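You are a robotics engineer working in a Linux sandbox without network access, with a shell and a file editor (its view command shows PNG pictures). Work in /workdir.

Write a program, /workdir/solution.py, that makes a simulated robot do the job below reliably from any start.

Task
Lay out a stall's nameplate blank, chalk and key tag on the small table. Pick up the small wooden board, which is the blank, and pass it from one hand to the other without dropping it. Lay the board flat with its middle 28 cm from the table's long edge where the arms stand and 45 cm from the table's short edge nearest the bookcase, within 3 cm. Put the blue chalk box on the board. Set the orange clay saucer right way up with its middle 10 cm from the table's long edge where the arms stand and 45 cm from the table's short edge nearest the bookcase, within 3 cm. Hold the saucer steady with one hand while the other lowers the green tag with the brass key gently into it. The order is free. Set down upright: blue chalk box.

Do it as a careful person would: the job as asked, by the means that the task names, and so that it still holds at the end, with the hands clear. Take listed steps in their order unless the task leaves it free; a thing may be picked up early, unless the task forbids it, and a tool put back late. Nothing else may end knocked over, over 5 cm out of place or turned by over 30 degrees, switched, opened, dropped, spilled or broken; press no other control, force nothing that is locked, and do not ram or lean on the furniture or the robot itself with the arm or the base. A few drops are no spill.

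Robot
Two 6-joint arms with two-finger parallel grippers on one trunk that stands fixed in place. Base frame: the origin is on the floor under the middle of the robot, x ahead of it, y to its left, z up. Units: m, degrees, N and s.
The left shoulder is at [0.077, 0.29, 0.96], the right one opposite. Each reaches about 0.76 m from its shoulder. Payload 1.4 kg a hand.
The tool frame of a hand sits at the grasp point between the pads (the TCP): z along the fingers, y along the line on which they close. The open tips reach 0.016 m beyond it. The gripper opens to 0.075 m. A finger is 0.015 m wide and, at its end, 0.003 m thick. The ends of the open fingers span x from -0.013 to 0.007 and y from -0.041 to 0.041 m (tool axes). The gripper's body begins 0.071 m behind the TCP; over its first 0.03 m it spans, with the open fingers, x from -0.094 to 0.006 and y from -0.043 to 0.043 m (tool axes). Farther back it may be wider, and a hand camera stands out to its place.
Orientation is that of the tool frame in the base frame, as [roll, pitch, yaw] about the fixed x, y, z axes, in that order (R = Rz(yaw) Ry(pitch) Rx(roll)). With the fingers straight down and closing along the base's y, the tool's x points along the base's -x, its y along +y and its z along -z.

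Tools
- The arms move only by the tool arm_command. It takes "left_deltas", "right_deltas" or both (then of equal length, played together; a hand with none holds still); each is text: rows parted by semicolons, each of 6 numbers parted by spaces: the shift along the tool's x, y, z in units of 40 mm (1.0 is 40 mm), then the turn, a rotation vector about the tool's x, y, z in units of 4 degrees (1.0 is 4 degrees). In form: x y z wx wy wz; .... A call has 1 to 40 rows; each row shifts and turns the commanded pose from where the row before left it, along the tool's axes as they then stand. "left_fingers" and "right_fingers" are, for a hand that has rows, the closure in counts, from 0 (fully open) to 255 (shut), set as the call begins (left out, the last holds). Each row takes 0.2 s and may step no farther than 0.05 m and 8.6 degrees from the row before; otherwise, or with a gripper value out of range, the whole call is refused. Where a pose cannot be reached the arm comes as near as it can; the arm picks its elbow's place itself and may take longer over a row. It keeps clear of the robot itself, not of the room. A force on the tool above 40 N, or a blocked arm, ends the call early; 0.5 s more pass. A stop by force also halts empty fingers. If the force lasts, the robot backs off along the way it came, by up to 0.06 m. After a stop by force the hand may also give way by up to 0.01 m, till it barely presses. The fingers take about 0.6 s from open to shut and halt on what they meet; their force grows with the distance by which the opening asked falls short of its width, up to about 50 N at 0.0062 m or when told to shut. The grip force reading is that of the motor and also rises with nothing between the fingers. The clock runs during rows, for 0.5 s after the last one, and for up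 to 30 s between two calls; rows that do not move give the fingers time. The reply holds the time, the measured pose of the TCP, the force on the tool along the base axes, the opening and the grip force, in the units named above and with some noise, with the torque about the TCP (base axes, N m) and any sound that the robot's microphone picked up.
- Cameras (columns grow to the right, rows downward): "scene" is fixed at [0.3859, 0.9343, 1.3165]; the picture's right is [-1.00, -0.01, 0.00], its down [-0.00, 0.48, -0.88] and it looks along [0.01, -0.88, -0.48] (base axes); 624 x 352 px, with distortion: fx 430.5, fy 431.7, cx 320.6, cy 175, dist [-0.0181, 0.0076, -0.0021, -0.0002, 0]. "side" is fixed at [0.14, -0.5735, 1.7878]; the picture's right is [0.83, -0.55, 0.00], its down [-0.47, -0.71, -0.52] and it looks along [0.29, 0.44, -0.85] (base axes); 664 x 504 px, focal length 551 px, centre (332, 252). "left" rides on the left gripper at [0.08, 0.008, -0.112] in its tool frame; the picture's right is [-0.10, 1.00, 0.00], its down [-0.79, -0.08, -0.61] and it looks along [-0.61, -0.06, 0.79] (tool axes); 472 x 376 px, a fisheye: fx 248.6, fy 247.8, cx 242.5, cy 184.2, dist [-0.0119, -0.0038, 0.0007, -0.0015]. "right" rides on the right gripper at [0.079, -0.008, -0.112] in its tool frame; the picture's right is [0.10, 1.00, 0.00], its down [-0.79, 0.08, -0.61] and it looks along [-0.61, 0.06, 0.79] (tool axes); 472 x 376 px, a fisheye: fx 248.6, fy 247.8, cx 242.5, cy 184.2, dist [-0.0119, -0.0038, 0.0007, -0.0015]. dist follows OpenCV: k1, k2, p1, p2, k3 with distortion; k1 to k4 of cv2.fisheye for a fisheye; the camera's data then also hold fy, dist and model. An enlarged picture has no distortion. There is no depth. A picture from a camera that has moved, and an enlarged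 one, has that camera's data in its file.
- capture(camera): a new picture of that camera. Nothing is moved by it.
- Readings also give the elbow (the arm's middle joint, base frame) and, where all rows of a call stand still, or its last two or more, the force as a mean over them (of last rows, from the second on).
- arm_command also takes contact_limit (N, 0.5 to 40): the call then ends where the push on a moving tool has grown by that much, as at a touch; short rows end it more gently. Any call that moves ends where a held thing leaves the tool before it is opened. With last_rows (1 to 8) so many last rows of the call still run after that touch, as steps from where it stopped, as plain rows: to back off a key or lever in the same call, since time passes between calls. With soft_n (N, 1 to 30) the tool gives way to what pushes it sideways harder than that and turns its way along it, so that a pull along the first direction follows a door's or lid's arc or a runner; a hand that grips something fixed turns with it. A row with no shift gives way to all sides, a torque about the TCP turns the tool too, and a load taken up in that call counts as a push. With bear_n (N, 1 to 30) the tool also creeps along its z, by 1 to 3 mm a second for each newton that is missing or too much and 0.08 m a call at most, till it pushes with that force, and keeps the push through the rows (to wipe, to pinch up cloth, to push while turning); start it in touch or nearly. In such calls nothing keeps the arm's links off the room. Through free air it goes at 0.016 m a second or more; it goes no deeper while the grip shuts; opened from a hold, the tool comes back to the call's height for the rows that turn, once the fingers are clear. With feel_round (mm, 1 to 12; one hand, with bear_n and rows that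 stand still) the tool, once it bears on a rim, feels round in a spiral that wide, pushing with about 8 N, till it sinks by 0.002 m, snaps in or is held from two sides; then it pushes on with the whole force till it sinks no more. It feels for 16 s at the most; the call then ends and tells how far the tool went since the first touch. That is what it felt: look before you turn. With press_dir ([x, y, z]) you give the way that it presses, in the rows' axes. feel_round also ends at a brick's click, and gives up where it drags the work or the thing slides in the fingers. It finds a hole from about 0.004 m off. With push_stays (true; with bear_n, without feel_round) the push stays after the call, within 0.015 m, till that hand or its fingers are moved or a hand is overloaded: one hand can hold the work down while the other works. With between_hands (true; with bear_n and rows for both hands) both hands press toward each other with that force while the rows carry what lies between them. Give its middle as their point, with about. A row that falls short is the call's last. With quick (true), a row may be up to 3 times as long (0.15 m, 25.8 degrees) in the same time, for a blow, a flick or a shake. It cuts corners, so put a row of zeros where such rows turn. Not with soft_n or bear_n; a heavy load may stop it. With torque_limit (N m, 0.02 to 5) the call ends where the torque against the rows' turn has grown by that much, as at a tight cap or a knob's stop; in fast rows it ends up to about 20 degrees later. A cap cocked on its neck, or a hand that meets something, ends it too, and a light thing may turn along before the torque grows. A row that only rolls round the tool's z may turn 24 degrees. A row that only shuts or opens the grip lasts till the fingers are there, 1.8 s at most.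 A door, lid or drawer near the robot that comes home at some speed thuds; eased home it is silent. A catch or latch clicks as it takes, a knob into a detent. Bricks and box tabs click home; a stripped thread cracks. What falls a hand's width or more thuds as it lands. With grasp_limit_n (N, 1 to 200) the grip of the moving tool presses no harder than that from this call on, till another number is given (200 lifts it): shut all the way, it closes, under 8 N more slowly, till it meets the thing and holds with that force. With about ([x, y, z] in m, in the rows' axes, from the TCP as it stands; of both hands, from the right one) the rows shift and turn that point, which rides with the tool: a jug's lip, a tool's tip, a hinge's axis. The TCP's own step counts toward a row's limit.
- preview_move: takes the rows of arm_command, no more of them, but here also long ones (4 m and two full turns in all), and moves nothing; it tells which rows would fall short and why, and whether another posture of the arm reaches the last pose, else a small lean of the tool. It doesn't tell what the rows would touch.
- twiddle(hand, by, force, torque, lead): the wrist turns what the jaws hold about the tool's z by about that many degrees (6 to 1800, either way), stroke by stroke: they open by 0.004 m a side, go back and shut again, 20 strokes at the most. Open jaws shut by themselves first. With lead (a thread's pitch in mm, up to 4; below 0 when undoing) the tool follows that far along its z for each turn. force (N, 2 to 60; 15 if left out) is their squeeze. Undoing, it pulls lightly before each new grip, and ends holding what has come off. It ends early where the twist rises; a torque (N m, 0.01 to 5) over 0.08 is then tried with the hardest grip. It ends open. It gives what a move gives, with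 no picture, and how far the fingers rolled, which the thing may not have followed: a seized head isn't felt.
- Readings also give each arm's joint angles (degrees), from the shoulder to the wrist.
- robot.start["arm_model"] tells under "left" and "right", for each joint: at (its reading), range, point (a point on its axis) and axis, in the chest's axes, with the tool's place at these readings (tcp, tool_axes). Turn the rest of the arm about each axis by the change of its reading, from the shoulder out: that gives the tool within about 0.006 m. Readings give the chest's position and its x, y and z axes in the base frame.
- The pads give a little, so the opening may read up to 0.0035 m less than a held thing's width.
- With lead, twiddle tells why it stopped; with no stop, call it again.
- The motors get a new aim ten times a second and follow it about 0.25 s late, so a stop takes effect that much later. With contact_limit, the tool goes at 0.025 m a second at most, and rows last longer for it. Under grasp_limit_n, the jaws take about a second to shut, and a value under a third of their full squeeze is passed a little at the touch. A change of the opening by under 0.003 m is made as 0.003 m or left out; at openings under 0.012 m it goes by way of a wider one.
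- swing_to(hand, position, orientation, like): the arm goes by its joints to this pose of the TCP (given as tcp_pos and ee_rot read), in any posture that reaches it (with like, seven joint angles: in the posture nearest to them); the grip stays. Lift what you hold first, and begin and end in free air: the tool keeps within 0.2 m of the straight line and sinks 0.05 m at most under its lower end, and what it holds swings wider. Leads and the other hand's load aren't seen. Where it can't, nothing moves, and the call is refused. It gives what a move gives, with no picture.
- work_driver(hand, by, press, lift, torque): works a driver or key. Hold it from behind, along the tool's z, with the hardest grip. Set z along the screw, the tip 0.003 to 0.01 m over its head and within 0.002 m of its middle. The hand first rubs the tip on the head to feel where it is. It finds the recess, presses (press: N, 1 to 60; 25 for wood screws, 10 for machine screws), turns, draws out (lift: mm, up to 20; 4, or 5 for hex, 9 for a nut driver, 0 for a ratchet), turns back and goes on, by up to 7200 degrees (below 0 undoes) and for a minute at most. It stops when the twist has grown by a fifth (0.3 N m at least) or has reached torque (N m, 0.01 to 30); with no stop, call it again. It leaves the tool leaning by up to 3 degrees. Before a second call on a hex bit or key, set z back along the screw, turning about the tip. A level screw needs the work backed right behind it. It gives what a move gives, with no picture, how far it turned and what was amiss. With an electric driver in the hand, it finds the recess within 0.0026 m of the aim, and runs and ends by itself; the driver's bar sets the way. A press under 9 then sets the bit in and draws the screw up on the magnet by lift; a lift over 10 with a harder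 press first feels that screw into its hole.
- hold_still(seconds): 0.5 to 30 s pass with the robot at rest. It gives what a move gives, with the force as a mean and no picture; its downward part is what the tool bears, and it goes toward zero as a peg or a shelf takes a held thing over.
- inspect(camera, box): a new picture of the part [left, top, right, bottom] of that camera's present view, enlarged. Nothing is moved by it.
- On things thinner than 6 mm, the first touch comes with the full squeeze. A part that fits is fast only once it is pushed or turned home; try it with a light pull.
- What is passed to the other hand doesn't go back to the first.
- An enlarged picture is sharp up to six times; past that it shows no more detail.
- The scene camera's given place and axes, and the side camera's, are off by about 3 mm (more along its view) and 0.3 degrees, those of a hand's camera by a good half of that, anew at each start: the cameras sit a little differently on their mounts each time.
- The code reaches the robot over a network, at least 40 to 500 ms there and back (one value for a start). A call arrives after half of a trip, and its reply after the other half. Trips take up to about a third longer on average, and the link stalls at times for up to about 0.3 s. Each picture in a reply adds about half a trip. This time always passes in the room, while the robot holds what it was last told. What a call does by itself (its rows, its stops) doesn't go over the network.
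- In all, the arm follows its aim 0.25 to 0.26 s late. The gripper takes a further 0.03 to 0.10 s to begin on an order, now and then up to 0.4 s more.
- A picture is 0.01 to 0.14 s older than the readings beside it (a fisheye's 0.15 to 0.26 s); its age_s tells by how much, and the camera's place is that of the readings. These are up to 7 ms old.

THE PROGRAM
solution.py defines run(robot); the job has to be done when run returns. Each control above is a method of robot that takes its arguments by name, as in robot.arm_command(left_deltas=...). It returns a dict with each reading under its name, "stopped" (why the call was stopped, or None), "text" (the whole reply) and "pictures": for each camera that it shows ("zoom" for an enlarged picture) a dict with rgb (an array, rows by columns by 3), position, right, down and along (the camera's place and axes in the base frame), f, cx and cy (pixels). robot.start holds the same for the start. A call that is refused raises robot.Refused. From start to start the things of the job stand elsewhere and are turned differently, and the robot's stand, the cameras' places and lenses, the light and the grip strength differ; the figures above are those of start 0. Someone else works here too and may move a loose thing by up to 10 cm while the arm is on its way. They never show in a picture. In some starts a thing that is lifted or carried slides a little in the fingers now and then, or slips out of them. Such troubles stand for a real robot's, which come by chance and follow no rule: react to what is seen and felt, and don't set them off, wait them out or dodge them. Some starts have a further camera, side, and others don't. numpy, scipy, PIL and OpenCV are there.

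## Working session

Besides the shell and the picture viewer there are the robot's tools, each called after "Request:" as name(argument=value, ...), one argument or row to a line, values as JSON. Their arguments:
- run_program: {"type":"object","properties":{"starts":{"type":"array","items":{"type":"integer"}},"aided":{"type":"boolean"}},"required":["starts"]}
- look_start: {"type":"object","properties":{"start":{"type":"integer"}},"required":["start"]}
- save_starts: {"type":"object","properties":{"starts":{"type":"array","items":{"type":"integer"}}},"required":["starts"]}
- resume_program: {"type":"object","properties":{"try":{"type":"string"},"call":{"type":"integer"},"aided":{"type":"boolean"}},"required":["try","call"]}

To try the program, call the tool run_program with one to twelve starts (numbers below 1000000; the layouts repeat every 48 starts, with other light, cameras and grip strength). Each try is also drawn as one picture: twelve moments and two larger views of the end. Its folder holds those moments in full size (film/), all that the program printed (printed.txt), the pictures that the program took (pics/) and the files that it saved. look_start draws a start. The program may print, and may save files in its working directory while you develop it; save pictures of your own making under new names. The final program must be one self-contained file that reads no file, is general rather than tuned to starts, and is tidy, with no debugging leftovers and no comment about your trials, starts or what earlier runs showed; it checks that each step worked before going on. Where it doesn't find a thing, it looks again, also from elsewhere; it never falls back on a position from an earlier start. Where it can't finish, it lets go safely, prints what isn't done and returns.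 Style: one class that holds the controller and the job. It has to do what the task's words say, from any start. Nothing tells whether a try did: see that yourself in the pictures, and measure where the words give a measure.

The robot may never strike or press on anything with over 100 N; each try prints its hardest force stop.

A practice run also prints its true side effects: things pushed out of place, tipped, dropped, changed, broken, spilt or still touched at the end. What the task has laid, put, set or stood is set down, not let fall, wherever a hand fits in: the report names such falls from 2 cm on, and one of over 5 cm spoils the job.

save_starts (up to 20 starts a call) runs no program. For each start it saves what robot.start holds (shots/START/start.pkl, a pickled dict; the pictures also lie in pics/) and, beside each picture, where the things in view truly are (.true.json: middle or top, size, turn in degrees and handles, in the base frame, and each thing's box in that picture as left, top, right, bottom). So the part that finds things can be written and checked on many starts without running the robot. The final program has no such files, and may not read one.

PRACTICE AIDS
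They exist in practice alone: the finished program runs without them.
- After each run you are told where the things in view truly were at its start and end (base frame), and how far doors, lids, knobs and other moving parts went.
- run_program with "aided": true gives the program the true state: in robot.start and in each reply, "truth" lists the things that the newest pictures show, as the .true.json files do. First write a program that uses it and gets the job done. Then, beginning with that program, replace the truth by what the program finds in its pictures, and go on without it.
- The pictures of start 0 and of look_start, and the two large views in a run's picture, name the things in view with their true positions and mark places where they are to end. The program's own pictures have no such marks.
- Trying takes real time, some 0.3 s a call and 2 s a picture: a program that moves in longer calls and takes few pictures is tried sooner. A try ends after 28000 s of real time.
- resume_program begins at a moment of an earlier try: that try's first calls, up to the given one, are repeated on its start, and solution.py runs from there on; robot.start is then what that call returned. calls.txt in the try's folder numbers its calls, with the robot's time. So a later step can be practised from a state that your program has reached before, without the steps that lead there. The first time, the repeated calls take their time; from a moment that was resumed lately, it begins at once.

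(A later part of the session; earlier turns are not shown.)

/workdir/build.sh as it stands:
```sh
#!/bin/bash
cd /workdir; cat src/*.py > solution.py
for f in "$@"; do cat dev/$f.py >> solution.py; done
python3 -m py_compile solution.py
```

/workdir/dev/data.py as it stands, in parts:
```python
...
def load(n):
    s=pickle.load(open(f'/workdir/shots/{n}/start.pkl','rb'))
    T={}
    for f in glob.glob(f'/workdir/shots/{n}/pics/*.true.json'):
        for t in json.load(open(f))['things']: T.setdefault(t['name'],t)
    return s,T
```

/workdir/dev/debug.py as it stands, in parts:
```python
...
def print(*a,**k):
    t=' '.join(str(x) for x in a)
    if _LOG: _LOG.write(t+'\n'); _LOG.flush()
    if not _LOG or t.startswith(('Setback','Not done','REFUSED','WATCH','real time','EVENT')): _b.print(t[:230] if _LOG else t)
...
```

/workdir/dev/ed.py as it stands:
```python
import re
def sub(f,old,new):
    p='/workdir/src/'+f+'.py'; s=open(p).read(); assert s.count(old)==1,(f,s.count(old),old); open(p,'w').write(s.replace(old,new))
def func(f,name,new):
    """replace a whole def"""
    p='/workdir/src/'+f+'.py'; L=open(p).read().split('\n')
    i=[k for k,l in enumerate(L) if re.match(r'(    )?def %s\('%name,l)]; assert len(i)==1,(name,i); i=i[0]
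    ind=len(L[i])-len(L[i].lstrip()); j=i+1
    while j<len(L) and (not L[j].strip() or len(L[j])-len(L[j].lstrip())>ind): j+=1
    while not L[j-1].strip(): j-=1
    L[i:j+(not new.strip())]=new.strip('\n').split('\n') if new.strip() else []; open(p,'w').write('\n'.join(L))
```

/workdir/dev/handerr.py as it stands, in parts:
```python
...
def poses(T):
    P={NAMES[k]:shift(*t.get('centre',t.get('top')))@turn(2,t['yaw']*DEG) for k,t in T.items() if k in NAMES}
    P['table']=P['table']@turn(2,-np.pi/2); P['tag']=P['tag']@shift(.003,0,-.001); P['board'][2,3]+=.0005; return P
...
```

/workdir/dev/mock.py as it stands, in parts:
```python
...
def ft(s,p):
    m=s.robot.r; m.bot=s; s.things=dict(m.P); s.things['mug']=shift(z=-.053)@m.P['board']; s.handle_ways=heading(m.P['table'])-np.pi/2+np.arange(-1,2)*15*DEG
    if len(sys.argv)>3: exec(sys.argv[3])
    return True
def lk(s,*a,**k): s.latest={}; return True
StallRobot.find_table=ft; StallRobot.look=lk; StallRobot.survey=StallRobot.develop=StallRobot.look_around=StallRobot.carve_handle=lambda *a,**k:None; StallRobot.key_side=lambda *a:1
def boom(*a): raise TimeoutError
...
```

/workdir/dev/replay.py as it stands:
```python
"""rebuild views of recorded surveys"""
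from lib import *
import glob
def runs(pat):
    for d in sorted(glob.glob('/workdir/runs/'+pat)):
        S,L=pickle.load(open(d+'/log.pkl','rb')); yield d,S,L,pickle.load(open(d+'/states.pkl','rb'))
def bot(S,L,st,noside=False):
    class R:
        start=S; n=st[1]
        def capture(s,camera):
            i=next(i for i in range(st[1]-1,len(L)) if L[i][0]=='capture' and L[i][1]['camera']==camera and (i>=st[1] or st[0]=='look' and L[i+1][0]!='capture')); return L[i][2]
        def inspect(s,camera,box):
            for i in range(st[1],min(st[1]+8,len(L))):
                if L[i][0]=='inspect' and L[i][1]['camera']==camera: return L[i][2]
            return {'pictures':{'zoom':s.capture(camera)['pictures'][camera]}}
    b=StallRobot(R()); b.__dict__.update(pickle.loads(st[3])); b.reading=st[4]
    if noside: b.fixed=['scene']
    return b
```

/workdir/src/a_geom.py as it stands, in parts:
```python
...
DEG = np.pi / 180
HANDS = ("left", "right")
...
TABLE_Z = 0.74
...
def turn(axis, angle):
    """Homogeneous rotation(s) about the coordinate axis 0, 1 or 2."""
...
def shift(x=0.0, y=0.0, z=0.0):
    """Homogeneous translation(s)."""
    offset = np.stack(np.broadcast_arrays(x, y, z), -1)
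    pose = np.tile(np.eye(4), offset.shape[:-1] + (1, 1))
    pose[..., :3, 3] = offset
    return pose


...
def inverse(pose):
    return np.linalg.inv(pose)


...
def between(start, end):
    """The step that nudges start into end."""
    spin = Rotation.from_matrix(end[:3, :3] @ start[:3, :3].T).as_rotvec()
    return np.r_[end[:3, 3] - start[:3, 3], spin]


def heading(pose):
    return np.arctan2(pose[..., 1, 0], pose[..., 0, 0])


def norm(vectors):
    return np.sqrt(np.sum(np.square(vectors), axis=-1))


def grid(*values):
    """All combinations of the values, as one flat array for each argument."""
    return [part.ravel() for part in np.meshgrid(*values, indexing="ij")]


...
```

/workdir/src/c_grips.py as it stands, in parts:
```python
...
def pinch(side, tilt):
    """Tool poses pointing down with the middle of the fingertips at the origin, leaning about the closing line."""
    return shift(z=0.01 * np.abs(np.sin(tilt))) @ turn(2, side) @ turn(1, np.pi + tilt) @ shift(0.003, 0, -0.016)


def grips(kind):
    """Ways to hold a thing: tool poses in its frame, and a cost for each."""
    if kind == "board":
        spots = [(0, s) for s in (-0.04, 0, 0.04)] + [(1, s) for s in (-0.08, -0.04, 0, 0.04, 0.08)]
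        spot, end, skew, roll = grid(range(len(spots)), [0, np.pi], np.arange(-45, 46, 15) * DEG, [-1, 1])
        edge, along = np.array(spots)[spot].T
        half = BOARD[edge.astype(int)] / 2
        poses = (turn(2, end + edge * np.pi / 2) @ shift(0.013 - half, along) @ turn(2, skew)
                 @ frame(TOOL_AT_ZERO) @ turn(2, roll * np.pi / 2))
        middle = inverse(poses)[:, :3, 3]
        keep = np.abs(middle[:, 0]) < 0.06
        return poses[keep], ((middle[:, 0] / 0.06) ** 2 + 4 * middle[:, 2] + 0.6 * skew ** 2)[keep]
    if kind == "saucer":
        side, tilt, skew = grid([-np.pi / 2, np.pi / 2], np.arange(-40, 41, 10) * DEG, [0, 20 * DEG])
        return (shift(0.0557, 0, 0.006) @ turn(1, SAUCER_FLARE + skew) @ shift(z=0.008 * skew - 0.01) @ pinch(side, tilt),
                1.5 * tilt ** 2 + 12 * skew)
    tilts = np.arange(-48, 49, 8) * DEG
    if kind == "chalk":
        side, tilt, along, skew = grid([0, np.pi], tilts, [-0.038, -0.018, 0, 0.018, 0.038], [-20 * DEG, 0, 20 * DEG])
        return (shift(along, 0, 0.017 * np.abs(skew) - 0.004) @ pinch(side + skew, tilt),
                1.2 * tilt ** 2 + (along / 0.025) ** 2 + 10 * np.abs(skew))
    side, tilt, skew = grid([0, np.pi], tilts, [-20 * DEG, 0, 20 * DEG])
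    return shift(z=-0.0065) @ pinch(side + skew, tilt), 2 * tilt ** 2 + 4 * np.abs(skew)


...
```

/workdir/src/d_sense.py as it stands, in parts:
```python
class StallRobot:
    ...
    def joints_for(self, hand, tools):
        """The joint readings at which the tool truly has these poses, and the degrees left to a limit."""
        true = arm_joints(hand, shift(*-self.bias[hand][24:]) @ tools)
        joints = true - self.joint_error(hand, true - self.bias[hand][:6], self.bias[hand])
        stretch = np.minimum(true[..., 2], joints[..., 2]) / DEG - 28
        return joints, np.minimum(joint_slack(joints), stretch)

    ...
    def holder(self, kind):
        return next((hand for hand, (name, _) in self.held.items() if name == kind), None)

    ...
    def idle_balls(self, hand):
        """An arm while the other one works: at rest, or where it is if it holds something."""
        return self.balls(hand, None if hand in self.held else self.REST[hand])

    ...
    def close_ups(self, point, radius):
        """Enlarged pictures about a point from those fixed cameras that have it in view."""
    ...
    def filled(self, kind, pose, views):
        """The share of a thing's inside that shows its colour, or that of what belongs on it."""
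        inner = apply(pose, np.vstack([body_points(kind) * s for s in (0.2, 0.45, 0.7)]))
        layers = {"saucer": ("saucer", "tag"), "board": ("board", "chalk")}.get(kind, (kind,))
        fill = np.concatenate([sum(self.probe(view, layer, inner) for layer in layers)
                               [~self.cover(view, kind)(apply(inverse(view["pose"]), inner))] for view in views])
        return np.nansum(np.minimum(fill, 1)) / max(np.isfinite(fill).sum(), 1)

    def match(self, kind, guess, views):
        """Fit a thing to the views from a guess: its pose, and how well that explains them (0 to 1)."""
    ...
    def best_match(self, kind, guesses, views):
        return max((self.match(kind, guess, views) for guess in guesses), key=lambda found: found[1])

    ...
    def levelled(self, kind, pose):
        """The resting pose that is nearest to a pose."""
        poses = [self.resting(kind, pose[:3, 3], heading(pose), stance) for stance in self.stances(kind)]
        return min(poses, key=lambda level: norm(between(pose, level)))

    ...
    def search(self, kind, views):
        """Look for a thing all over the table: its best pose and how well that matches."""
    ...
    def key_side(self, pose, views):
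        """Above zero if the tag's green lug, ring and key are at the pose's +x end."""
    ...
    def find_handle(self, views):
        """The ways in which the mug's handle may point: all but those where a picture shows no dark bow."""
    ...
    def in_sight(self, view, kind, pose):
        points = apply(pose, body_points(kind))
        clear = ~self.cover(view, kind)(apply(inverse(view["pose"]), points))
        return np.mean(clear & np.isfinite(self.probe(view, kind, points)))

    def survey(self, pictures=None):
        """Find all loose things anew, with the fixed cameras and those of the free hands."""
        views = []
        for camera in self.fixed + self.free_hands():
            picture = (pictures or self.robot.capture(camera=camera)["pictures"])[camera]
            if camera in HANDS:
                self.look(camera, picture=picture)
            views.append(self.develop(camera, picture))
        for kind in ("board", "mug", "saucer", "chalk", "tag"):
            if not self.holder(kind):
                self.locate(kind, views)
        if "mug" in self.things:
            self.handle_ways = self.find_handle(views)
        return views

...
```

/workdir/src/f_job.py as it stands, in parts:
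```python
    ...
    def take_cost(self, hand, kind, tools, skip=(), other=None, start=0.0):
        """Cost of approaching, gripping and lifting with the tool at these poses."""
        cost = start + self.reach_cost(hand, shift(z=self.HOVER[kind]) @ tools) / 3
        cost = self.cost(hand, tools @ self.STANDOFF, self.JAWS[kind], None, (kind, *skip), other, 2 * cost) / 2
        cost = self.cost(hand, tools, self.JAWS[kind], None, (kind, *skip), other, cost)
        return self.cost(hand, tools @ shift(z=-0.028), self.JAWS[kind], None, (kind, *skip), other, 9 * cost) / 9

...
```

```bash
cd /workdir/dev; export OMP_NUM_THREADS=1 OPENBLAS_NUM_THREADS=1; cat lib.py; cat > t1.py <<'E'
from replay import *
for d,S,L,ST in runs('012_start521'):
    sv=[x for x in ST if x[0]=='survey']
    b=bot(S,L,sv[-1]); T=b.things['tag']; print(T[:3,3]*1000,heading(T)/DEG,{k:(v[:3,3]*1000).round() for k,v in b.things.items()})
    b.handle_ways=heading(b.things['table'])-np.pi/2+np.arange(-2,3)*15*DEG
    for sk in (0,20,-20,30,-30,40,-40):
      for side in (0,180):
        tl=np.arange(-56,57,8); W=shift(z=-.0065)@pinch((side+sk)*DEG+0*tl,tl*DEG)
        print(sk,side,b.take_cost('left','tag',T@W,(),b.idle_balls('right')),b.joints_for('left',T@W)[1].round())
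E
python3 t1.py
```

```text
import sys,time; sys.path.insert(0,'/workdir/dev')
from handerr import *
exec(''.join(open('/workdir/src/'+f+'.py').read() for f in('a_geom','b_optics','c_grips','d_sense')))
def show(v,things,maps=False,s=1):
    if maps:
        im=sum(np.nan_to_num(v['maps'][k])[...,None]*np.array(c) for k,c in dict(table=(110,110,60),board=(145,100,0),saucer=(255,0,0),tag=(0,255,0),chalk=(60,60,110),blue=(0,0,145)).items()).clip(0,255).astype(np.uint8)
    else: im=(255*(v['rgb']/255.)**.65).astype(np.uint8)
    im=cv2.resize(im,None,fx=s,fy=s)
    for k,P in things.items():
        L=inverse(v['pose'])@P
        for a in ((pixels(v,apply(L,outline(k,inverse(L)[:3,3],400 if k=='table' else 70)[0]))+.5)*s).astype(int):
            if 0<=a[0]<im.shape[1] and 0<=a[1]<im.shape[0]: im[a[1],a[0]]=(0,255,255)
    return im
[625.4 209.1 747. ] -100.73886898793047 {'table': array([570.,  15., 740.]), 'board': array([543.,  22., 745.]), 'mug': array([ 694., -156.,  788.]), 'saucer': array([364.,  17., 754.]), 'chalk': array([541.,  21., 769.]), 'tag': array([625., 209., 747.])}Traceback (most recent call last):
  File "/workdir/dev/t1.py", line 9, in <module>
    print(sk,side,b.take_cost('left','tag',T@W,(),b.idle_balls('right')),b.joints_for('left',T@W)[1].round())
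                  ^^^^^^^^^^^
AttributeError: 'StallRobot' object has no attribute 'take_cost'
```

```bash
cd /workdir/dev; export OMP_NUM_THREADS=1 OPENBLAS_NUM_THREADS=1; sed -i "s/'d_sense')))/'d_sense','e_move','f_job')))/" lib.py; python3 t1.py
```

```text
[625.4 209.1 747. ] -100.73886898793047 {'table': array([570.,  15., 740.]), 'board': array([543.,  22., 745.]), 'mug': array([ 694., -156.,  788.]), 'saucer': array([364.,  17., 754.]), 'chalk': array([541.,  21., 769.]), 'tag': array([625., 209., 747.])}
0 0 [inf inf inf inf inf inf inf inf inf inf inf inf inf inf inf] [-53. -47. -42. -38. -36. -34. -34. -34. -35. -38. -41. -44. -49. -55. -62.]
0 180 [inf inf inf inf inf inf inf inf inf inf inf inf inf inf inf] [-50. -44. -40. -37. -35. -34. -34. -35. -37. -39. -43. -47. -52. -58. -65.]
20 0 [inf inf inf inf inf inf inf inf inf inf inf inf inf inf inf] [ -14.  -16.  -18.  -21.  -25.  -29.  -35.  -41.  -48.  -56.  -64.  -73.  -83.  -93. -104.]
20 180 [inf inf inf inf inf inf inf inf inf inf inf inf inf inf inf] [-85. -74. -64. -55. -46. -39. -33. -28. -24. -21. -19. -18. -17. -18. -19.]
-20 0 [inf inf inf inf inf inf inf inf inf inf inf inf inf inf inf] [-87. -76. -65. -56. -47. -40. -33. -28. -23. -19. -17. -15. -15. -15. -16.]
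-20 180 [inf inf inf inf inf inf inf inf inf inf inf inf inf inf inf] [   3.   -4.  -16.  -19.  -24.  -29.  -35.  -41.  -49.  -57.  -66.  -76.  -85.  -96. -107.]
30 0 [inf 0.6 inf inf inf inf inf inf inf inf inf inf inf inf inf] [  30.   24.   15.   -1.  -19.  -27.  -35.  -44.  -54.  -64.  -75.  -87.  -98. -110. -121.]
30 180 [inf inf inf inf inf inf inf inf inf inf inf 1.9 2.5 inf inf] [-99. -86. -74. -62. -52. -42. -33. -25. -18.  -0.   3.   4.   4.   4.   2.]
-30 0 [inf inf inf inf inf inf inf inf inf inf 0.8 1.6 inf inf inf] [-101.  -88.  -76.  -64.  -52.  -42.  -33.  -24.  -17.    5.   10.   11.   11.   11.    9.]
-30 180 [inf inf 0.9 inf inf inf inf inf inf inf inf inf inf inf inf] [  34.   27.   18.    3.  -19.  -26.  -35.  -45.  -55.  -66.  -77.  -89. -100. -112. -124.]
40 0 [inf 0.6 0.  inf inf inf inf inf inf inf inf inf inf inf inf] [  42.   40.   30.   17.  -15.  -25.  -35.  -47.  -59.  -72.  -85.  -98. -112. -125. -137.]
40 180 [inf inf inf inf inf inf inf inf inf inf inf inf inf inf inf] [-111.  -97.  -83.  -69.  -56.  -44.  -32.  -22.  -11.   -9.   -8.   -8.   -9.  -11.  -14.]
-40 0 [inf inf inf inf inf inf inf inf inf inf inf inf inf inf inf] [-113.  -99.  -84.  -70.  -57.  -44.  -32.  -22.   -3.   -2.   -1.   -1.   -2.   -4.   -7.]
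-40 180 [inf inf 0.4 0.3 inf inf inf inf inf inf inf inf inf inf inf] [  41.   42.   32.   19.  -10.  -24.  -35.  -47.  -60.  -73.  -87. -100. -114. -127. -139.]
```

```bash
cd /workdir/runs; ls -d *start26; grep -n -A60 "place_tag" 0*_start26/log.txt | cut -c1-260 | head -90
```

```text
011_start26
62:[#121 157s] place_tag
63-   plan 6.61 left skip ((),) (1.6s)
64-[#121 157s] close_on right saucer
65-   #124 look right saucer True err [  4.2 -12.4  -5.7  -2.9   0.1   0.5] w 27.6 [313  41 754] yaw -105 tilt 0 TRUE [0.313, 0.045, 0.754] yaw -24.0 tilt 0 
66-   #127 look right saucer True err [  3.7 -13.4  -6.4  -3.1  -0.1   0.6] w 27.6 [313  41 754] yaw -105 tilt 0 TRUE [0.313, 0.045, 0.754] yaw -24.0 tilt 0 
67-   #129 look right saucer True err [  3.7 -12.9  -5.6  -2.9  -0.1   0.8] w 27.6 [312  41 754] yaw -105 tilt 0 TRUE [0.313, 0.045, 0.754] yaw -24.0 tilt 0 
68-   #130 shut right 0.0071 21.2 [0.2, -0.7, 2.0] [  53.   25.  138.   -8.   11. -109.]
69-[#130 176s] close_on left tag
70-   #133 look left tag True err [-0.  -2.9  3.7 -0.7  1.3 -0.2] w 67.6 [262 156 747] yaw -5 tilt 0 TRUE [0.266, 0.16, 0.748] yaw 168.0 tilt 0 
71-   #135 look left tag True err [ 0.7 -2.   4.2 -0.7  1.4 -0.1] w 67.6 [262 155 747] yaw -11 tilt 0 TRUE [0.266, 0.16, 0.748] yaw 168.0 tilt 0 
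72-Setback: the tag is not where it was
73-[#135 184s] recover
74-[#136 185s] let_go left
75-[#140 193s] let_go right
76-   #147 look left None False err [-3.2 -6.9 -1.  -1.   1.6 -0.9] w 67.6  
77-   #148 look right None False err [-1.5 -3.3  0.6 -0.4  1.5  1. ] w 27.1  
78-   #148 survey 11s table [520  43 740] yaw 0 tilt 0 e7; board [488  44 746] yaw 90 tilt 0 e4; mug [ 393 -115  788] yaw 180 tilt 0 e13; saucer [317  46 754] yaw -105 tilt 0 e3; chalk [489  56 769] yaw 90 tilt 0 e3; tag [262 155 747] yaw -11 tilt 0 e6 handle 
79:[#148 204s] place_tag
80-   plan 7.09 left skip ((),) (1.4s)
81-[#148 204s] close_on right saucer
82-   #151 look right saucer True err [  5.6 -10.3  -0.2  -1.5  -0.4   1.1] w 27.1 [316  43 754] yaw -30 tilt 0 TRUE [0.314, 0.047, 0.754] yaw -25.0 tilt 0 
83-   #154 look right saucer True err [  4.3 -11.2  -1.2  -2.   -0.2   1.2] w 27.1 [315  42 754] yaw -30 tilt 0 TRUE [0.314, 0.047, 0.754] yaw -25.0 tilt 0 
84-   #156 look right saucer True err [  4.4 -12.   -1.4  -2.2  -0.3   1.2] w 27.1 [315  42 754] yaw -30 tilt 0 TRUE [0.314, 0.047, 0.754] yaw -25.0 tilt 0 
85-   #160 shut right 0.0074 28.2 [1.9, 0.9, -0.4] [ 40.  67.  53.  67.  26. -21.]
86-[#160 223s] close_on left tag
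87-   #163 look left tag True err [ 2.8 -2.4  6.  -0.9  1.1  0. ] w 67.6 [262 155 747] yaw -11 tilt 0 TRUE [0.266, 0.16, 0.748] yaw 168.0 tilt 0 
88-   #165 look left tag True err [ 3.  -2.4  6.1 -0.7  1.1 -0. ] w 67.6 [262 155 747] yaw -12 tilt 0 TRUE [0.266, 0.16, 0.748] yaw 168.0 tilt 0 
89-   #167 look left tag True err [ 3.3 -2.4  5.7 -0.5  1.2 -0.1] w 67.6 [262 155 747] yaw -11 tilt 0 TRUE [0.266, 0.16, 0.748] yaw 168.0 tilt 0 
90-EVENT #168 {'stopped': 'stopped in row 6 (left hand): the held thing left the tool; the commanded pose is now the measured one'}
91-   #169 shut left 0.0 4.1 [0.3, 0.9, -0.1] [ -9.  48. 113.  48. -29. -40.]
92-Setback: the left hand did not get hold of the tag
93-[#169 236s] recover
94-[#170 238s] let_go left
95-   #171 shut left 0.0 4.7 [-1.5, 0.4, 0.5] [ -9.  48. 113.  48. -29. -40.]
96-[#174 245s] let_go right
97-   #181 look left None False err [-3.3 -7.2 -0.6 -1.1  1.6 -0.9] w 0.0  
98-   #182 look right None False err [-1.4 -2.8  0.9 -0.5  1.5  1.1] w 27.1  
99-   #184 survey 10s table [520  43 740] yaw 0 tilt 0 e7; board [488  44 746] yaw 90 tilt 0 e4; mug [ 393 -115  788] yaw 180 tilt 0 e13; saucer [319  47 754] yaw -30 tilt 0 e4; chalk [489  55 769] yaw 90 tilt 0 e4; tag [236 136 747] yaw 1 tilt 0 e7 handle 1
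100:[#184 254s] place_tag
101-   plan 6.55 left skip ((),) (1.1s)
102-[#184 254s] close_on right saucer
103-   #187 look right saucer True err [ 4.3 -9.6 -6.9 -2.5 -0.1  0.1] w 27.1 [315  45 754] yaw -150 tilt 0 TRUE [0.316, 0.05, 0.754] yaw -28.0 tilt 0 
104-   #189 look right saucer True err [  4.7 -10.2  -7.7  -2.7  -0.2   0. ] w 27.1 [315  46 754] yaw -150 tilt 0 TRUE [0.316, 0.05, 0.754] yaw -28.0 tilt 0 
105-   #191 look right saucer True err [  5.4 -10.5  -7.7  -2.8  -0.4  -0. ] w 27.1 [315  46 754] yaw -150 tilt 0 TRUE [0.316, 0.05, 0.754] yaw -28.0 tilt 0 
106-   #192 shut right 0.0078 30.7 [-0.5, -0.7, 1.7] [ 41.  33. 141. -27.  27. 102.]
107-[#192 270s] close_on left tag
108-   #195 look left tag True err [ 1.1 -0.4  3.3 -0.3  0.9 -0.4] w 67.6 [234 138 747] yaw 18 tilt 0 TRUE [0.239, 0.143, 0.748] yaw -143.0 tilt 0 
109-   #197 look left tag True err [-1.3 -0.5  1.5 -0.1  1.  -0.7] w 67.6 [235 139 747] yaw 30 tilt 0 TRUE [0.239, 0.143, 0.748] yaw -143.0 tilt 0 
110-Setback: the tag is not where it was
111-[#197 278s] recover
112-[#198 280s] let_go left
113-[#202 290s] let_go right
114-   #209 look left None False err [-3.3 -6.8 -1.6 -1.   1.5 -1. ] w 67.6  
115-   #210 look right None False err [-1.5 -3.2  1.2 -0.5  1.5  1.2] w 27.8  
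116-   #210 survey 6s table [520  43 740] yaw 0 tilt 0 e7; board [488  44 746] yaw 90 tilt 0 e4; mug [ 393 -115  788] yaw 180 tilt 0 e13; saucer [326  41 754] yaw -150 tilt 0 e3; chalk [489  56 769] yaw 90 tilt 0 e3; tag [235 139 747] yaw 30 tilt 0 e6 handle 1
117:[#210 300s] place_tag
118-   plan 8.99 left skip ((),) (1.6s)
119-[#210 300s] close_on right saucer
120-   #213 look right saucer True err [  4.4 -12.7  -5.9  -2.8  -0.3   0.3] w 27.8 [324  42 754] yaw -150 tilt 0 TRUE [0.324, 0.044, 0.754] yaw -39.0 tilt 0 
121-   #215 look right saucer True err [  4.7 -12.8  -6.2  -2.9  -0.4   0.3] w 27.8 [324  42 754] yaw -150 tilt 0 TRUE [0.324, 0.044, 0.754] yaw -39.0 tilt 0 
122-   #218 look right saucer True err [  5.4 -13.5  -6.9  -3.   -0.5   0.3] w 27.8 [324  42 754] yaw -150 tilt 0 TRUE [0.324, 0.044, 0.754] yaw -39.0 tilt 0 
123-   #219 shut right 0.0062 43.3 [0.1, -0.3, -0.6] [ 53.  24. 141. -22.  20. -66.]
124-[#219 317s] close_on left tag
125-   #222 look left tag True err [ 0.3 -2.2  2.4 -0.5  0.9 -0.1] w 67.6 [235 139 747] yaw 29 tilt 0 TRUE [0.239, 0.143, 0.748] yaw -143.0 tilt 0 
126-   #225 look left tag True err [-0.5 -1.3  1.8 -0.4  1.  -0.2] w 67.6 [235 139 747] yaw 33 tilt 0 TRUE [0.239, 0.143, 0.748] yaw -143.0 tilt 0 
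127-   #227 look left tag True err [ 0.2 -0.9  1.6 -0.2  0.9 -0.3] w 67.6 [235 139 747] yaw 34 tilt 0 TRUE [0.239, 0.143, 0.748] yaw -143.0 tilt 0 
128-   #229 shut left 0.0476 21.1 [0.1, -0.3, 0.0] [ -9.  25. 157.  -5. -32. -94.]
129-   #231 look left tag True err [-1.8 -0.8  0.1 -0.2  1.  -0.5] w 47.6 [236 139 844] yaw 35 tilt 1 TRUE [0.241, 0.143, 0.845] yaw -142.0 tilt 1 inhand [-0.  -1.   0.   0.7  0.5 -1. ]
130-   #233 look left tag True err [ 3.   3.8  3.8  0.1  1.5 -0.1] w 47.6 [310  53 847] yaw -28 tilt 2 TRUE [0.314, 0.053, 0.847] yaw 153.0 tilt 1 inhand [-0.1 -1.8 -0.6  1.2  2.4 -3.5]
131-   #233 look left saucer True err [ 3.2  3.8  4.3  0.   1.4 -0.1] w 47.6 [326  39 754] yaw -150 tilt 0 TRUE [0.327, 0.041, 0.754] yaw -44.0 tilt 0 
132-EVENT #235 {'stopped': 'stopped in row 8 (left hand): the held thing left the tool; the commanded pose is now the measured one'}
133-Setback: the tag slipped out of the left hand
134-[#235 348s] recover
135-[#236 349s] let_go left
136-   #237 shut left 0.0 0.0 [-1.4, 0.4, 0.6] [-31.  39. 102.  38. -21. -43.]
137-[#240 356s] let_go right
138-   #247 look left None False err [-3.3 -6.6 -1.9 -1.1  1.5 -0.9] w 0.0  
139-   #248 look right None False err [-1.6 -3.3  1.6 -0.5  1.5  1.1] w 26.2  
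140-   #250 survey 10s table [520  43 740] yaw 0 tilt 0 e7; board [488  44 746] yaw 90 tilt 0 e4; mug [ 393 -115  788] yaw 180 tilt 0 e13; saucer [329  37 754] yaw -150 tilt 0 e5; chalk [489  56 769] yaw 91 tilt 0 e3; tag [309  41 752] yaw -135 tilt 0 e4 handl
141-[#250 366s] place_saucer
142-   plan inf  skip ((),) (0.1s)
143-   plan 0.03 left skip ({'chalk', 'tag'},) (0.1s)
144-   plan 0.05 left skip ({'tag'},) (0.1s)
145-   plan inf  skip ({'chalk'},) (0.1s)
146-[#250 366s] put_aside tag
147-[#250 366s] close_on right tag
148-   #253 look right tag True err [  5.8 -11.8   1.2  -2.3  -0.1   1. ] w 67.9 [311  38 752] yaw -147 tilt 0 TRUE [0.312, 0.043, 0.753] yaw -151.0 tilt 0 
149-   #255 look right tag True err [  3.8 -12.6  -0.3  -2.9  -0.2   1.3] w 67.9 [311  37 752] yaw -153 tilt 0 TRUE [0.312, 0.043, 0.753] yaw -151.0 tilt 0 
150-   #258 look right tag True err [  4.4 -13.2  -0.4  -3.   -0.2   1.1] w 67.9 [310  38 752] yaw -152 tilt 0 TRUE [0.311, 0.044, 0.753] yaw -151.0 tilt 0 
151-   #261 settle left over [ 1.9  1.3  2.4  0.2 -0.1 -0.4] [4.2, 3.3, 7.5]
```

```bash
cd /workdir/runs; for d in 011* 012*; do echo -n "$d "; grep -E "look .* tag .*inhand" $d/log.txt | sed -E 's/.* w ([0-9.]+) .*inhand (.*)/w\1 \2/' | tr '\n' ' '; echo; done | cut -c1-220
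```

```text
011_start22 w40.7 [-1.3  1.3  0.2 -0.7  1.2 -1.5] w40.7 [-1.7  1.2 -0.5 -0.7  2.7 -1.8] 
011_start24 w40.6 [ 4.3  0.6  1.4  0.  -1.1  1.5] w40.6 [ 2.   0.9  1.4 -0.2  0.2  1.5] 
011_start25 w40.8 [-0.3 -0.1 -0.7  0.1  0.7 -1. ] w40.8 [-1.9 -0.1  0.6  0.1  1.3 -2.4] 
011_start26 w47.6 [-0.  -1.   0.   0.7  0.5 -1. ] w47.6 [-0.1 -1.8 -0.6  1.2  2.4 -3.5] w41.2 [ 2.9 -1.2  2.1  0.4  4.1 -3.4] w41.2 [ 4.9 -1.1  1.8  0.3  1.6 -2.9] w40.7 [ 1.  -0.8  1.   0.2 -2.9  0.7] w40.7 [-0.3 -1.1  
011_start28 w40.6 [ 2.1 -0.   0.5 -0.1 -2.  -0.8] w40.6 [ 0.   0.5 -0.1 -0.1 -1.1 -0.8] 
011_start29 w40.7 [ 3.3 -0.6 -0.1  0.2 -1.6  0.2] w40.7 [ 1.2  0.3 -0.2  0.4  3.4 -1.9] 
011_start30 w40.7 [-3.4  0.4  1.  -0.3  3.6  0.4] w40.7 [-1.9  0.4  3.1 -0.4 -3.6  0.8] 
011_start31 w40.6 [ 0.9  0.6  1.3 -0.4 -0.8  1.2] w40.6 [ 0.   0.4  2.3 -0.3 -2.8  2.2] w40.8 [-1.3  0.5 -0.1 -0.3  1.9 -0. ] w40.8 [-0.7  0.5  1.8 -0.4 -4.1 -0.2] 
011_start32 w44.8 [-1.  -0.1  0.5 -0.  -1.1  1.1] w44.8 [ 1.1  0.1 -1.3 -0.1  0.5  1.8] 
011_start33 w44.9 [ 3.5 -0.4  1.7  0.9 -2.8 -0.5] w44.9 [ 3.3 -0.2  2.8  0.7  0.2  1.9] 
011_start34 w40.6 [ 3.1  1.2  2.4 -0.6  2.9  0.6] w40.6 [ 1.4  0.9  2.8 -0.4  4.9 -0.8] 
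011_start43 w40.6 [-0.   0.9  0.1 -0.4  0.9  0.9] w40.6 [-0.1  0.7 -0.3 -0.2  1.6 -1.2] 
012_start484 w40.6 [ 5.9 -1.3  1.1 -0.1 -1.8  0.5] w40.6 [ 6.1 -2.1  1.2 -0.2  0.4  0.7] 
012_start515 w41.0 [ 3.6  0.1  0.5  0.  -2.3  2.5] w41.0 [ 3.6  0.3  0.3 -0.3 -2.6  4.2] w40.6 [ 2.7 -0.4  0.1  0.1 -2.   2. ] w40.5 [ 0.5 -0.8 -0.3  0.3  0.4  0.6] w40.7 [ 2.  -1.   0.9  0.3 -3.1 -0.1] w40.7 [ 0.1 -1.  
012_start516 w40.4 [-0.8 -1.7 -1.6  0.9  2.  -0.6] w40.4 [-1.3 -2.  -1.8  0.9  3.  -0.7] 
012_start517 w40.7 [-0.6  0.5  0.8 -0.3  4.  -0.2] w40.7 [ 0.7  0.4  2.8 -0.3 -3.3 -2. ] 
012_start518 w40.8 [-0.9 -1.8  1.3  1.3  1.  -1.5] w40.8 [ 0.5 -1.9  0.2  1.4  2.5 -2.6] 
012_start519 w41.3 [-3.  -0.3  0.8  0.2  0.8 -1.5] w41.3 [-4.6 -0.8  1.1  0.4  3.2 -3.1] 
012_start520 w40.8 [-0.9 -0.8  0.3  0.5  0.5 -2.4] w40.8 [-2.  -0.6  0.9  0.4  1.1 -2.9] 
012_start521 
012_start522 w41.2 [ 4.5 -0.6  1.6  0.3 -2.7 -0.6] w41.2 [ 4.5 -0.7  2.3 -0.  -0.5  1.8] 
012_start523 w40.6 [-2.9  0.2  0.3 -0.1  2.2 -0.3] w40.6 [-2.3  0.2  2.4 -0.1 -4.4 -1. ] 
012_start524 w46.4 [ 0.4 -0.4  0.  -0.1  4.4  0.5] w46.4 [ 1.7 -0.6 -0.5 -0.2  1.3  0.5] 
012_start525 w40.6 [-2.7  0.5  5.5 -0.3  3.7  0.9] w40.6 [-2.1  0.6  8.6 -0.2 -3.5  0.6] 
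```

```bash
cd /workdir/dev; export OMP_NUM_THREADS=1 OPENBLAS_NUM_THREADS=1; python3 - <<'E'
from ed import *
sub('c_grips','''    side, tilt, skew = grid([0, np.pi], tilts, [-20 * DEG, 0, 20 * DEG])
    return shift(z=-0.0065) @ pinch(side + skew, tilt), 2 * tilt ** 2 + 4 * np.abs(skew)''',
'''    side, tilt, skew = grid([0, np.pi], tilts, np.array([-40, -30, -18, 0, 18, 30, 40]) * DEG)
    return shift(z=-0.0065) @ pinch(side + skew, tilt), 2 * tilt ** 2 + 42 * np.abs(skew) ** 3''')
func('d_sense','locate','''
    def find_mug(self, views):
        """The mug stands under the raised board, or else where it stood or near there."""
        carries = "board" in self.things and not self.holder("board") and self.pose("board")[2, 3] > TABLE_Z + 0.05
        if not carries and "mug" not in self.things:
            return
        guess = self.levelled("mug", self.things["board" if carries else "mug"])
        pose, score = self.match("mug", guess, views)
        if score < 0.4 and not carries and not self.held:
            around = np.linspace(-0.09, 0.09, 7)
            pose = max(shift(*grid(around, around)) @ guess, key=lambda spot: self.filled("mug", spot, views))
            pose, score = self.match("mug", self.match("mug", pose, views)[0], views)
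        self.things["mug"] = pose if score > 0.4 else guess
        if not self.held:
            self.handle_ways = self.find_handle(views)

    def locate(self, kind, views):
        """Bring a thing's pose up to date; it is forgotten only if its place is in sight and it isn't there."""
        old = self.levelled(kind, self.things[kind]) if kind in self.things else None
        pose, score = (None, 0.0) if old is None else self.match(kind, old, views)
        if score < 0.65:
            pose, score = max((pose, score), self.search(kind, views), key=lambda found: found[1])
        if score < 0.4:
            if old is not None and self.filled(kind, old, views) > 0.45:
                self.things[kind] = old
            elif old is not None and any(self.in_sight(view, kind, old) > 0.6 for view in views):
                del self.things[kind]
            return
        if kind == "tag" and (old is None or norm(between(old, pose)[:3]) > 0.008):
            near = self.close_ups(pose[:3, 3], 0.08) + [view for view in views if view["camera"] in HANDS]
            pose, _ = self.best_match(kind, pose @ turn(2, np.arange(3) * np.pi / 3), near)
            pose = pose if self.key_side(pose, near) > 0 else pose @ turn(2, np.pi)
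        elif kind == "tag":
            pose = old
        self.things[kind] = pose
''')
sub('d_sense','''        for kind in ("board", "mug", "saucer", "chalk", "tag"):
            if not self.holder(kind):
                self.locate(kind, views)
        if "mug" in self.things:
            self.handle_ways = self.find_handle(views)
''','''        for kind in ("board", "mug", "saucer", "chalk", "tag"):
            if kind == "mug":
                self.find_mug(views)
            elif not self.holder(kind):
                self.locate(kind, views)
''')
E
cat > hd.py <<'E'
from replay import *
for d,S,L,ST in runs(sys.argv[1]):
    sv=[x for x in ST if x[0]=='survey']; out=[]
    for st in sv[1:4]:
        b=bot(S,L,st,int(sys.argv[2])); m=b.things['mug'].copy(); b.survey(); w=((b.handle_ways-heading(b.things['table']))/15/DEG).round().astype(int)%24
        out.append(''.join('#' if i in w else '!' if i==18 else '.' for i in range(24))+' %2.0f'%(1000*norm(between(m,b.things['mug'])[:3])))
    print('%4s'%d.split('start')[1],*out,flush=True)
E
(python3 hd.py '012*' 0 > /tmp/a.txt &  python3 hd.py '012*' 1 > /tmp/b.txt; wait); cat /tmp/a.txt /tmp/b.txt
```

```text
 484 ......####.....########.  1 ......####........!...#.  1 ......###.........###...  2
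 515 ......#####.....#######.  1 .......###........!...#.  0 ......###.........#####. 12
 516 ......###........######.  3 .......##.........!.....  3 ......###........###....  3
 517 ......###.........####..  5 ......###.........!.....  0 ......###.........###...  3
 518 .....#####......######..  2 .......##.........!.....  3 .....####........###....  1
 519 ....#####.......#####...  0 ......###........#!.....  1 ....####.........####...  1
 520 .....####.......#######.  2 .....####.........!...#.  1 ......###.........##....  2
 521 .....####.####..#####...  4 ........#....#....!.....  1 ......###........####...  0
 522 ....#####......#######..  1 ....#####.........!.....  0 ........#.........###...  2
 523 .....##################.  3 ......####.####...!.....  4 .......#......#..###....  2
 524 ......#####......#####..  9 ......###.........!.....  2 .......####.......#####.  3
 525 .......####......######.  4 .......####.......#####. 65 .......##.........!.....  0
 484 ......####.....########.  2 ......####........!...#.  2 ......####........#####.  3
 515 ......#####....########. 11 .......###........!...#.  3 ......###.........#####. 12
 516 ......#####......######.  6 .......##.........!.....  3 ......#####......######.  3
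 517 ......###......#######..  4 ......###.........!.....  1 ......###........####...  2
 518 .....#####......######..  2 .......##.........!.....  1 ......###........#####..  0
 519 ....#####.......######.. 19 ......###........#!.....  1 ....#####........####...  4
 520 ......####......#######.  2 .....####.........!...#.  1 ......####........#####.  2
 521 ....#####.####..#####...  9 ........#....#....!.....  1 ....#####.##....#####...  1
 522 ....#####......#######..  8 ....#####.........!.....  3 ......###.........###...  4
 523 .....##################.  3 ......####.####...!.....  4 .....##.......#..###....  2
 524 ......#####.....#######. 14 ......###.........!.....  1 .......####.......#####.  4
 525 .......####......######.  5 .......####......######. 57 .......##.........!.....  0
```

```bash
cd /workdir/dev; export OMP_NUM_THREADS=1 OPENBLAS_NUM_THREADS=1; cat > t1.py <<'E'
from lib import *
for n in range(48):
    S,T=load(n); P=poses(T)
    if 'mug' in T: print(n,(inverse(P['table'])[:2,:2]@(np.array(T['mug']['centre'])-P['board'][:3,3])[:2]*1000).round(),T['mug'].get('yaw'),end=' | ')
print(T.keys())
E
python3 t1.py; python3 - <<'E'
import pickle,glob,numpy as np
for d in sorted(glob.glob('/workdir/runs/012*')):
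    S,L=pickle.load(open(d+'/log.pkl','rb')); b=[t for t in S['truth'] if 'board' in t['name']][0]
    m=[t for _,_,o in L for t in (o.get('truth') or []) if t['name']=='mug']
    if m: print(d[-3:],((np.array(m[0]['centre'])-b['centre'])*1000).round(),m[0].get('yaw'),m[0].get('size'))
E
```

```text
0 [  0. -18.] -90.0 | 3 [  0. -18.] -90.0 | 6 [  0. -18.] -90.0 | 8 [  0. -18.] -90.0 | 11 [  0. -18.] -90.0 | 13 [  0. -18.] -90.0 | 15 [  1. -18.] -45.0 | 19 [  0. -18.] -90.0 | 20 [  0. -18.] -90.0 | 22 [  0. -18.] -90.0 | 23 [  0. -18.] -90.0 | 26 [  0. -18.] -90.0 | 32 [  0. -18.] -90.0 | 36 [  0. -18.] -90.0 | 37 [  0. -18.] -90.0 | 38 [  0. -18.] -90.0 | 43 [  0. -18.] -90.0 | 46 [  0. -18.] -90.0 | dict_keys(['small wooden board', 'side table top', 'blue chalk box', 'clay saucer', 'green key fob', 'key ring', 'brass key'])
484 [  0. -18. -53.] -90.0 [0.116, 0.078, 0.095]
515 [  0. -18. -53.] -90.0 [0.116, 0.078, 0.095]
516 [  0. -18. -53.] -90.0 [0.116, 0.078, 0.095]
517 [  0. -18. -53.] -90.0 [0.116, 0.078, 0.095]
518 [  0. -18. -53.] -90.0 [0.116, 0.078, 0.095]
519 [  0. -18. -53.] -90.0 [0.116, 0.078, 0.095]
520 [  0. -18. -53.] -90.0 [0.116, 0.078, 0.095]
521 [  0. -18. -53.] -90.0 [0.116, 0.078, 0.095]
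522 [  0. -18. -53.] -90.0 [0.116, 0.078, 0.095]
523 [  0. -18. -53.] -90.0 [0.116, 0.078, 0.095]
524 [  0. -18. -53.] -90.0 [0.116, 0.078, 0.095]
525 [  0. -18. -53.] -90.0 [0.116, 0.078, 0.095]
```

```bash
cd /workdir/dev; export OMP_NUM_THREADS=1 OPENBLAS_NUM_THREADS=1; python3 - <<'E'
from ed import *
sub('d_sense','''        self.things["mug"] = pose if score > 0.4 else guess
''','''        self.things["mug"] = pose if score > 0.4 and norm(between(guess, pose)[:3]) > 0.02 else guess
''')
E
sed -i "s/s.handle_ways=heading(m.P\['table'\])-np.pi\/2+np.arange(-1,2)\*15\*DEG/s.handle_ways=heading(m.P['table'])+np.r_[5:10,16:23]*15*DEG/; s/=StallRobot.carve_handle//" mock.py
cd ..; ./build.sh debug; cd dev; (python3 mock.py "range(0,48,2)" q > /tmp/a.txt & python3 mock.py "range(1,48,2)" q > /tmp/b.txt; wait); cat /tmp/a.txt /tmp/b.txt | sort -n | cut -c1-230
```

```text
Still running in the background as job /tmp/bash_jobs.1000/9b17e4dcf023 (pid 4716).
```

```bash
cat /tmp/bash_jobs.1000/9b17e4dcf023/stdout
```

```text
0 calls 140 254s cpu 24 4.26l 2.37l 1.01r 0.15r 0.00l 1.64l 1.60l 
1 calls 139 267s cpu 27 4.00l 3.31l 1.85r 0.13r 0.00l 2.16l 2.16l 
2 calls 133 243s cpu 57 5.31r 2.83r 1.70l 0.21l 0.00l 1.11l 1.08l 
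3 calls 85 124s cpu 8 infs infs infs infs infs infs infs infs infs infs infs infs infs infs infs infs infs infs infs infs infs infs infs infs infs infs infs infs 0.00l 1.78 ['Not done: the board does not lie in its place', 'Not do
4 calls 139 247s cpu 33 3.50l 2.65l 1.22r 0.02r 0.25l 4.65l 1.39l 
5 calls 134 255s cpu 27 3.42l 2.63l 1.52r 0.39r 0.00l 2.17l 0.67l 
6 calls 134 248s cpu 23 4.49l 2.60l 0.99r 0.59l 0.00l 0.82l 0.51l 
7 calls 140 258s cpu 27 5.09r 2.93r 1.41l 0.09r 0.00l 1.11l 0.95l 
8 calls 106 160s cpu 24 infs infs infs infs infs infs infs infs infs infs infs infs infs infs infs infs infs infs infs infs infs infs infs infs infs infs infs infs infs 0.00l ['Not done: the board does not lie in its place', 'Not 
9 calls 140 262s cpu 24 3.41r 2.07r 0.89l 0.00l 0.01l 2.53l 1.91l 
10 calls 138 265s cpu 28 3.86l 3.50l 1.80r 0.37r 0.00l 1.43l 1.25l 
11 calls 139 258s cpu 20 3.08l 2.32l 1.24r 0.96r 0.45l 0.74l 0.57l 
12 calls 139 254s cpu 28 2.13l 1.65l 0.80r 0.09r 0.00l 0.67l 0.41l 
13 calls 134 244s cpu 19 4.00l 2.11l 0.96r 0.21r 0.00l 2.79l 2.00l 
14 calls 140 260s cpu 40 4.33r 2.76r 1.70l 0.21l 0.00l 1.24l 1.15l 
15 calls 139 254s cpu 27 4.57l 2.33l 0.95r 0.21l 0.00l 2.26l 1.02l 
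16 calls 137 253s cpu 40 2.72l 2.36l 1.19r 0.21r 0.00l 0.84l 0.49l 
17 calls 136 255s cpu 21 2.92l 1.81l 0.87r 0.21r 0.00l 0.84l 0.49l 
18 calls 134 260s cpu 26 3.73l 3.24l 1.51r 0.85r 0.00l 0.92l 0.77l 
19 calls 137 256s cpu 29 7.16l 7.16l 4.34l 1.41r 4.40r 0.01l 0.84l 0.49l 
20 calls 140 269s cpu 60 6.07l 6.07l 4.52l 1.97r 0.13r 0.00l 0.85l 0.50l 
21 calls 131 242s cpu 24 4.59l 3.71l 2.32r 0.21r 0.00l 0.84l 0.49l 
22 calls 133 244s cpu 12 5.48l 3.58l 1.41r 1.81r 0.00l 1.60l 1.25l 
23 calls 139 258s cpu 24 2.61l 2.08l 0.87r 0.03r 0.82l 0.68l 0.52l 
24 calls 139 258s cpu 28 4.13l 3.01l 0.87r 0.10l 0.00l 0.96l 0.52l 
25 calls 139 252s cpu 29 1.92l 1.54l 0.70r 0.02r 0.00l 0.84l 0.57l 
26 calls 163 301s cpu 37 5.19l 2.84l 1.24r 0.28l 0.00l infs PARK-tag 2.59r 0.72r 
27 calls 82 122s cpu 18 infs infs infs infs infs infs infs infs infs infs infs infs infs infs infs infs infs infs infs infs infs infs infs infs infs infs infs infs 0.00l 3.46 ['Not done: the board does not lie in its place', 'Not 
28 calls 139 252s cpu 27 2.73l 2.35l 1.38r 0.16r 0.00l 0.80l 0.54l 
29 calls 140 258s cpu 26 3.77l 3.16l 1.66r 0.15r 0.02l 0.84l 0.49l 
30 calls 138 263s cpu 36 5.09l 3.17l 1.45r 0.21r 0.00l 0.76l 0.65l 
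31 calls 139 259s cpu 25 3.65l 2.91l 1.68r 0.02r 0.00l 3.05l 2.08l 
32 calls 164 314s cpu 29 7.36l 2.69l 2.69l 6.16l 3.06l PARK-tag 3.06l 2.27l 1.33r 0.09r 0.27l 1.73l 0.49l 
33 calls 137 251s cpu 27 2.56l 2.20l 0.92r 0.21r 0.20l 3.69l 1.41l 
34 calls 130 251s cpu 30 3.98l 2.91l 1.62r 0.37l 0.00l 0.84l 0.49l 
35 calls 139 256s cpu 26 4.20l 2.58l 1.00r 0.39l 0.00l 0.84l 0.49l 
36 calls 76 115s cpu 16 infs infs infs infs infs infs infs infs infs infs infs infs infs infs infs infs infs infs infs infs infs infs infs infs infs infs infs infs 0.00l 4.26 ['Not done: the board does not lie in its place', 'Not 
37 calls 136 246s cpu 22 5.10l 2.84l 1.43r 0.02r 0.00l 3.54l 2.23l 
38 calls 133 241s cpu 19 5.03l 3.14l 1.66r 0.09l 0.00l 1.24l 1.09l 
39 calls 136 245s cpu 39 2.91l 2.55l 1.44r 0.21l 0.00l 0.84l 0.49l 
40 calls 137 260s cpu 39 3.34l 2.98l 1.51r 0.16r 2.59l 0.56l 0.27l 
41 calls 137 251s cpu 14 1.35l 0.99l 0.14r 0.38r 0.51l 7.69l 0.40l 
42 calls 136 254s cpu 30 5.59l 5.11l 1.62r 0.39l 0.00l 1.29l 0.99l 
43 calls 134 259s cpu 17 4.60l 2.60l 1.52r 6.89r 6.89r 0.00l 4.81l 4.46l 
44 calls 138 256s cpu 36 4.35r 2.42r 0.90l 0.39r 0.00l 0.84l 0.49l 
45 calls 133 254s cpu 42 6.46r 5.28r 3.24r 1.08l 0.21r 0.00l 1.21l 0.96l 
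46 calls 141 260s cpu 26 4.40l 2.41l 1.52r 0.37l 0.00l 0.73l 0.58l 
47 calls 136 263s cpu 43 4.25l 2.30l 1.02r 2.19r 0.00l 0.84l 0.49l 
```

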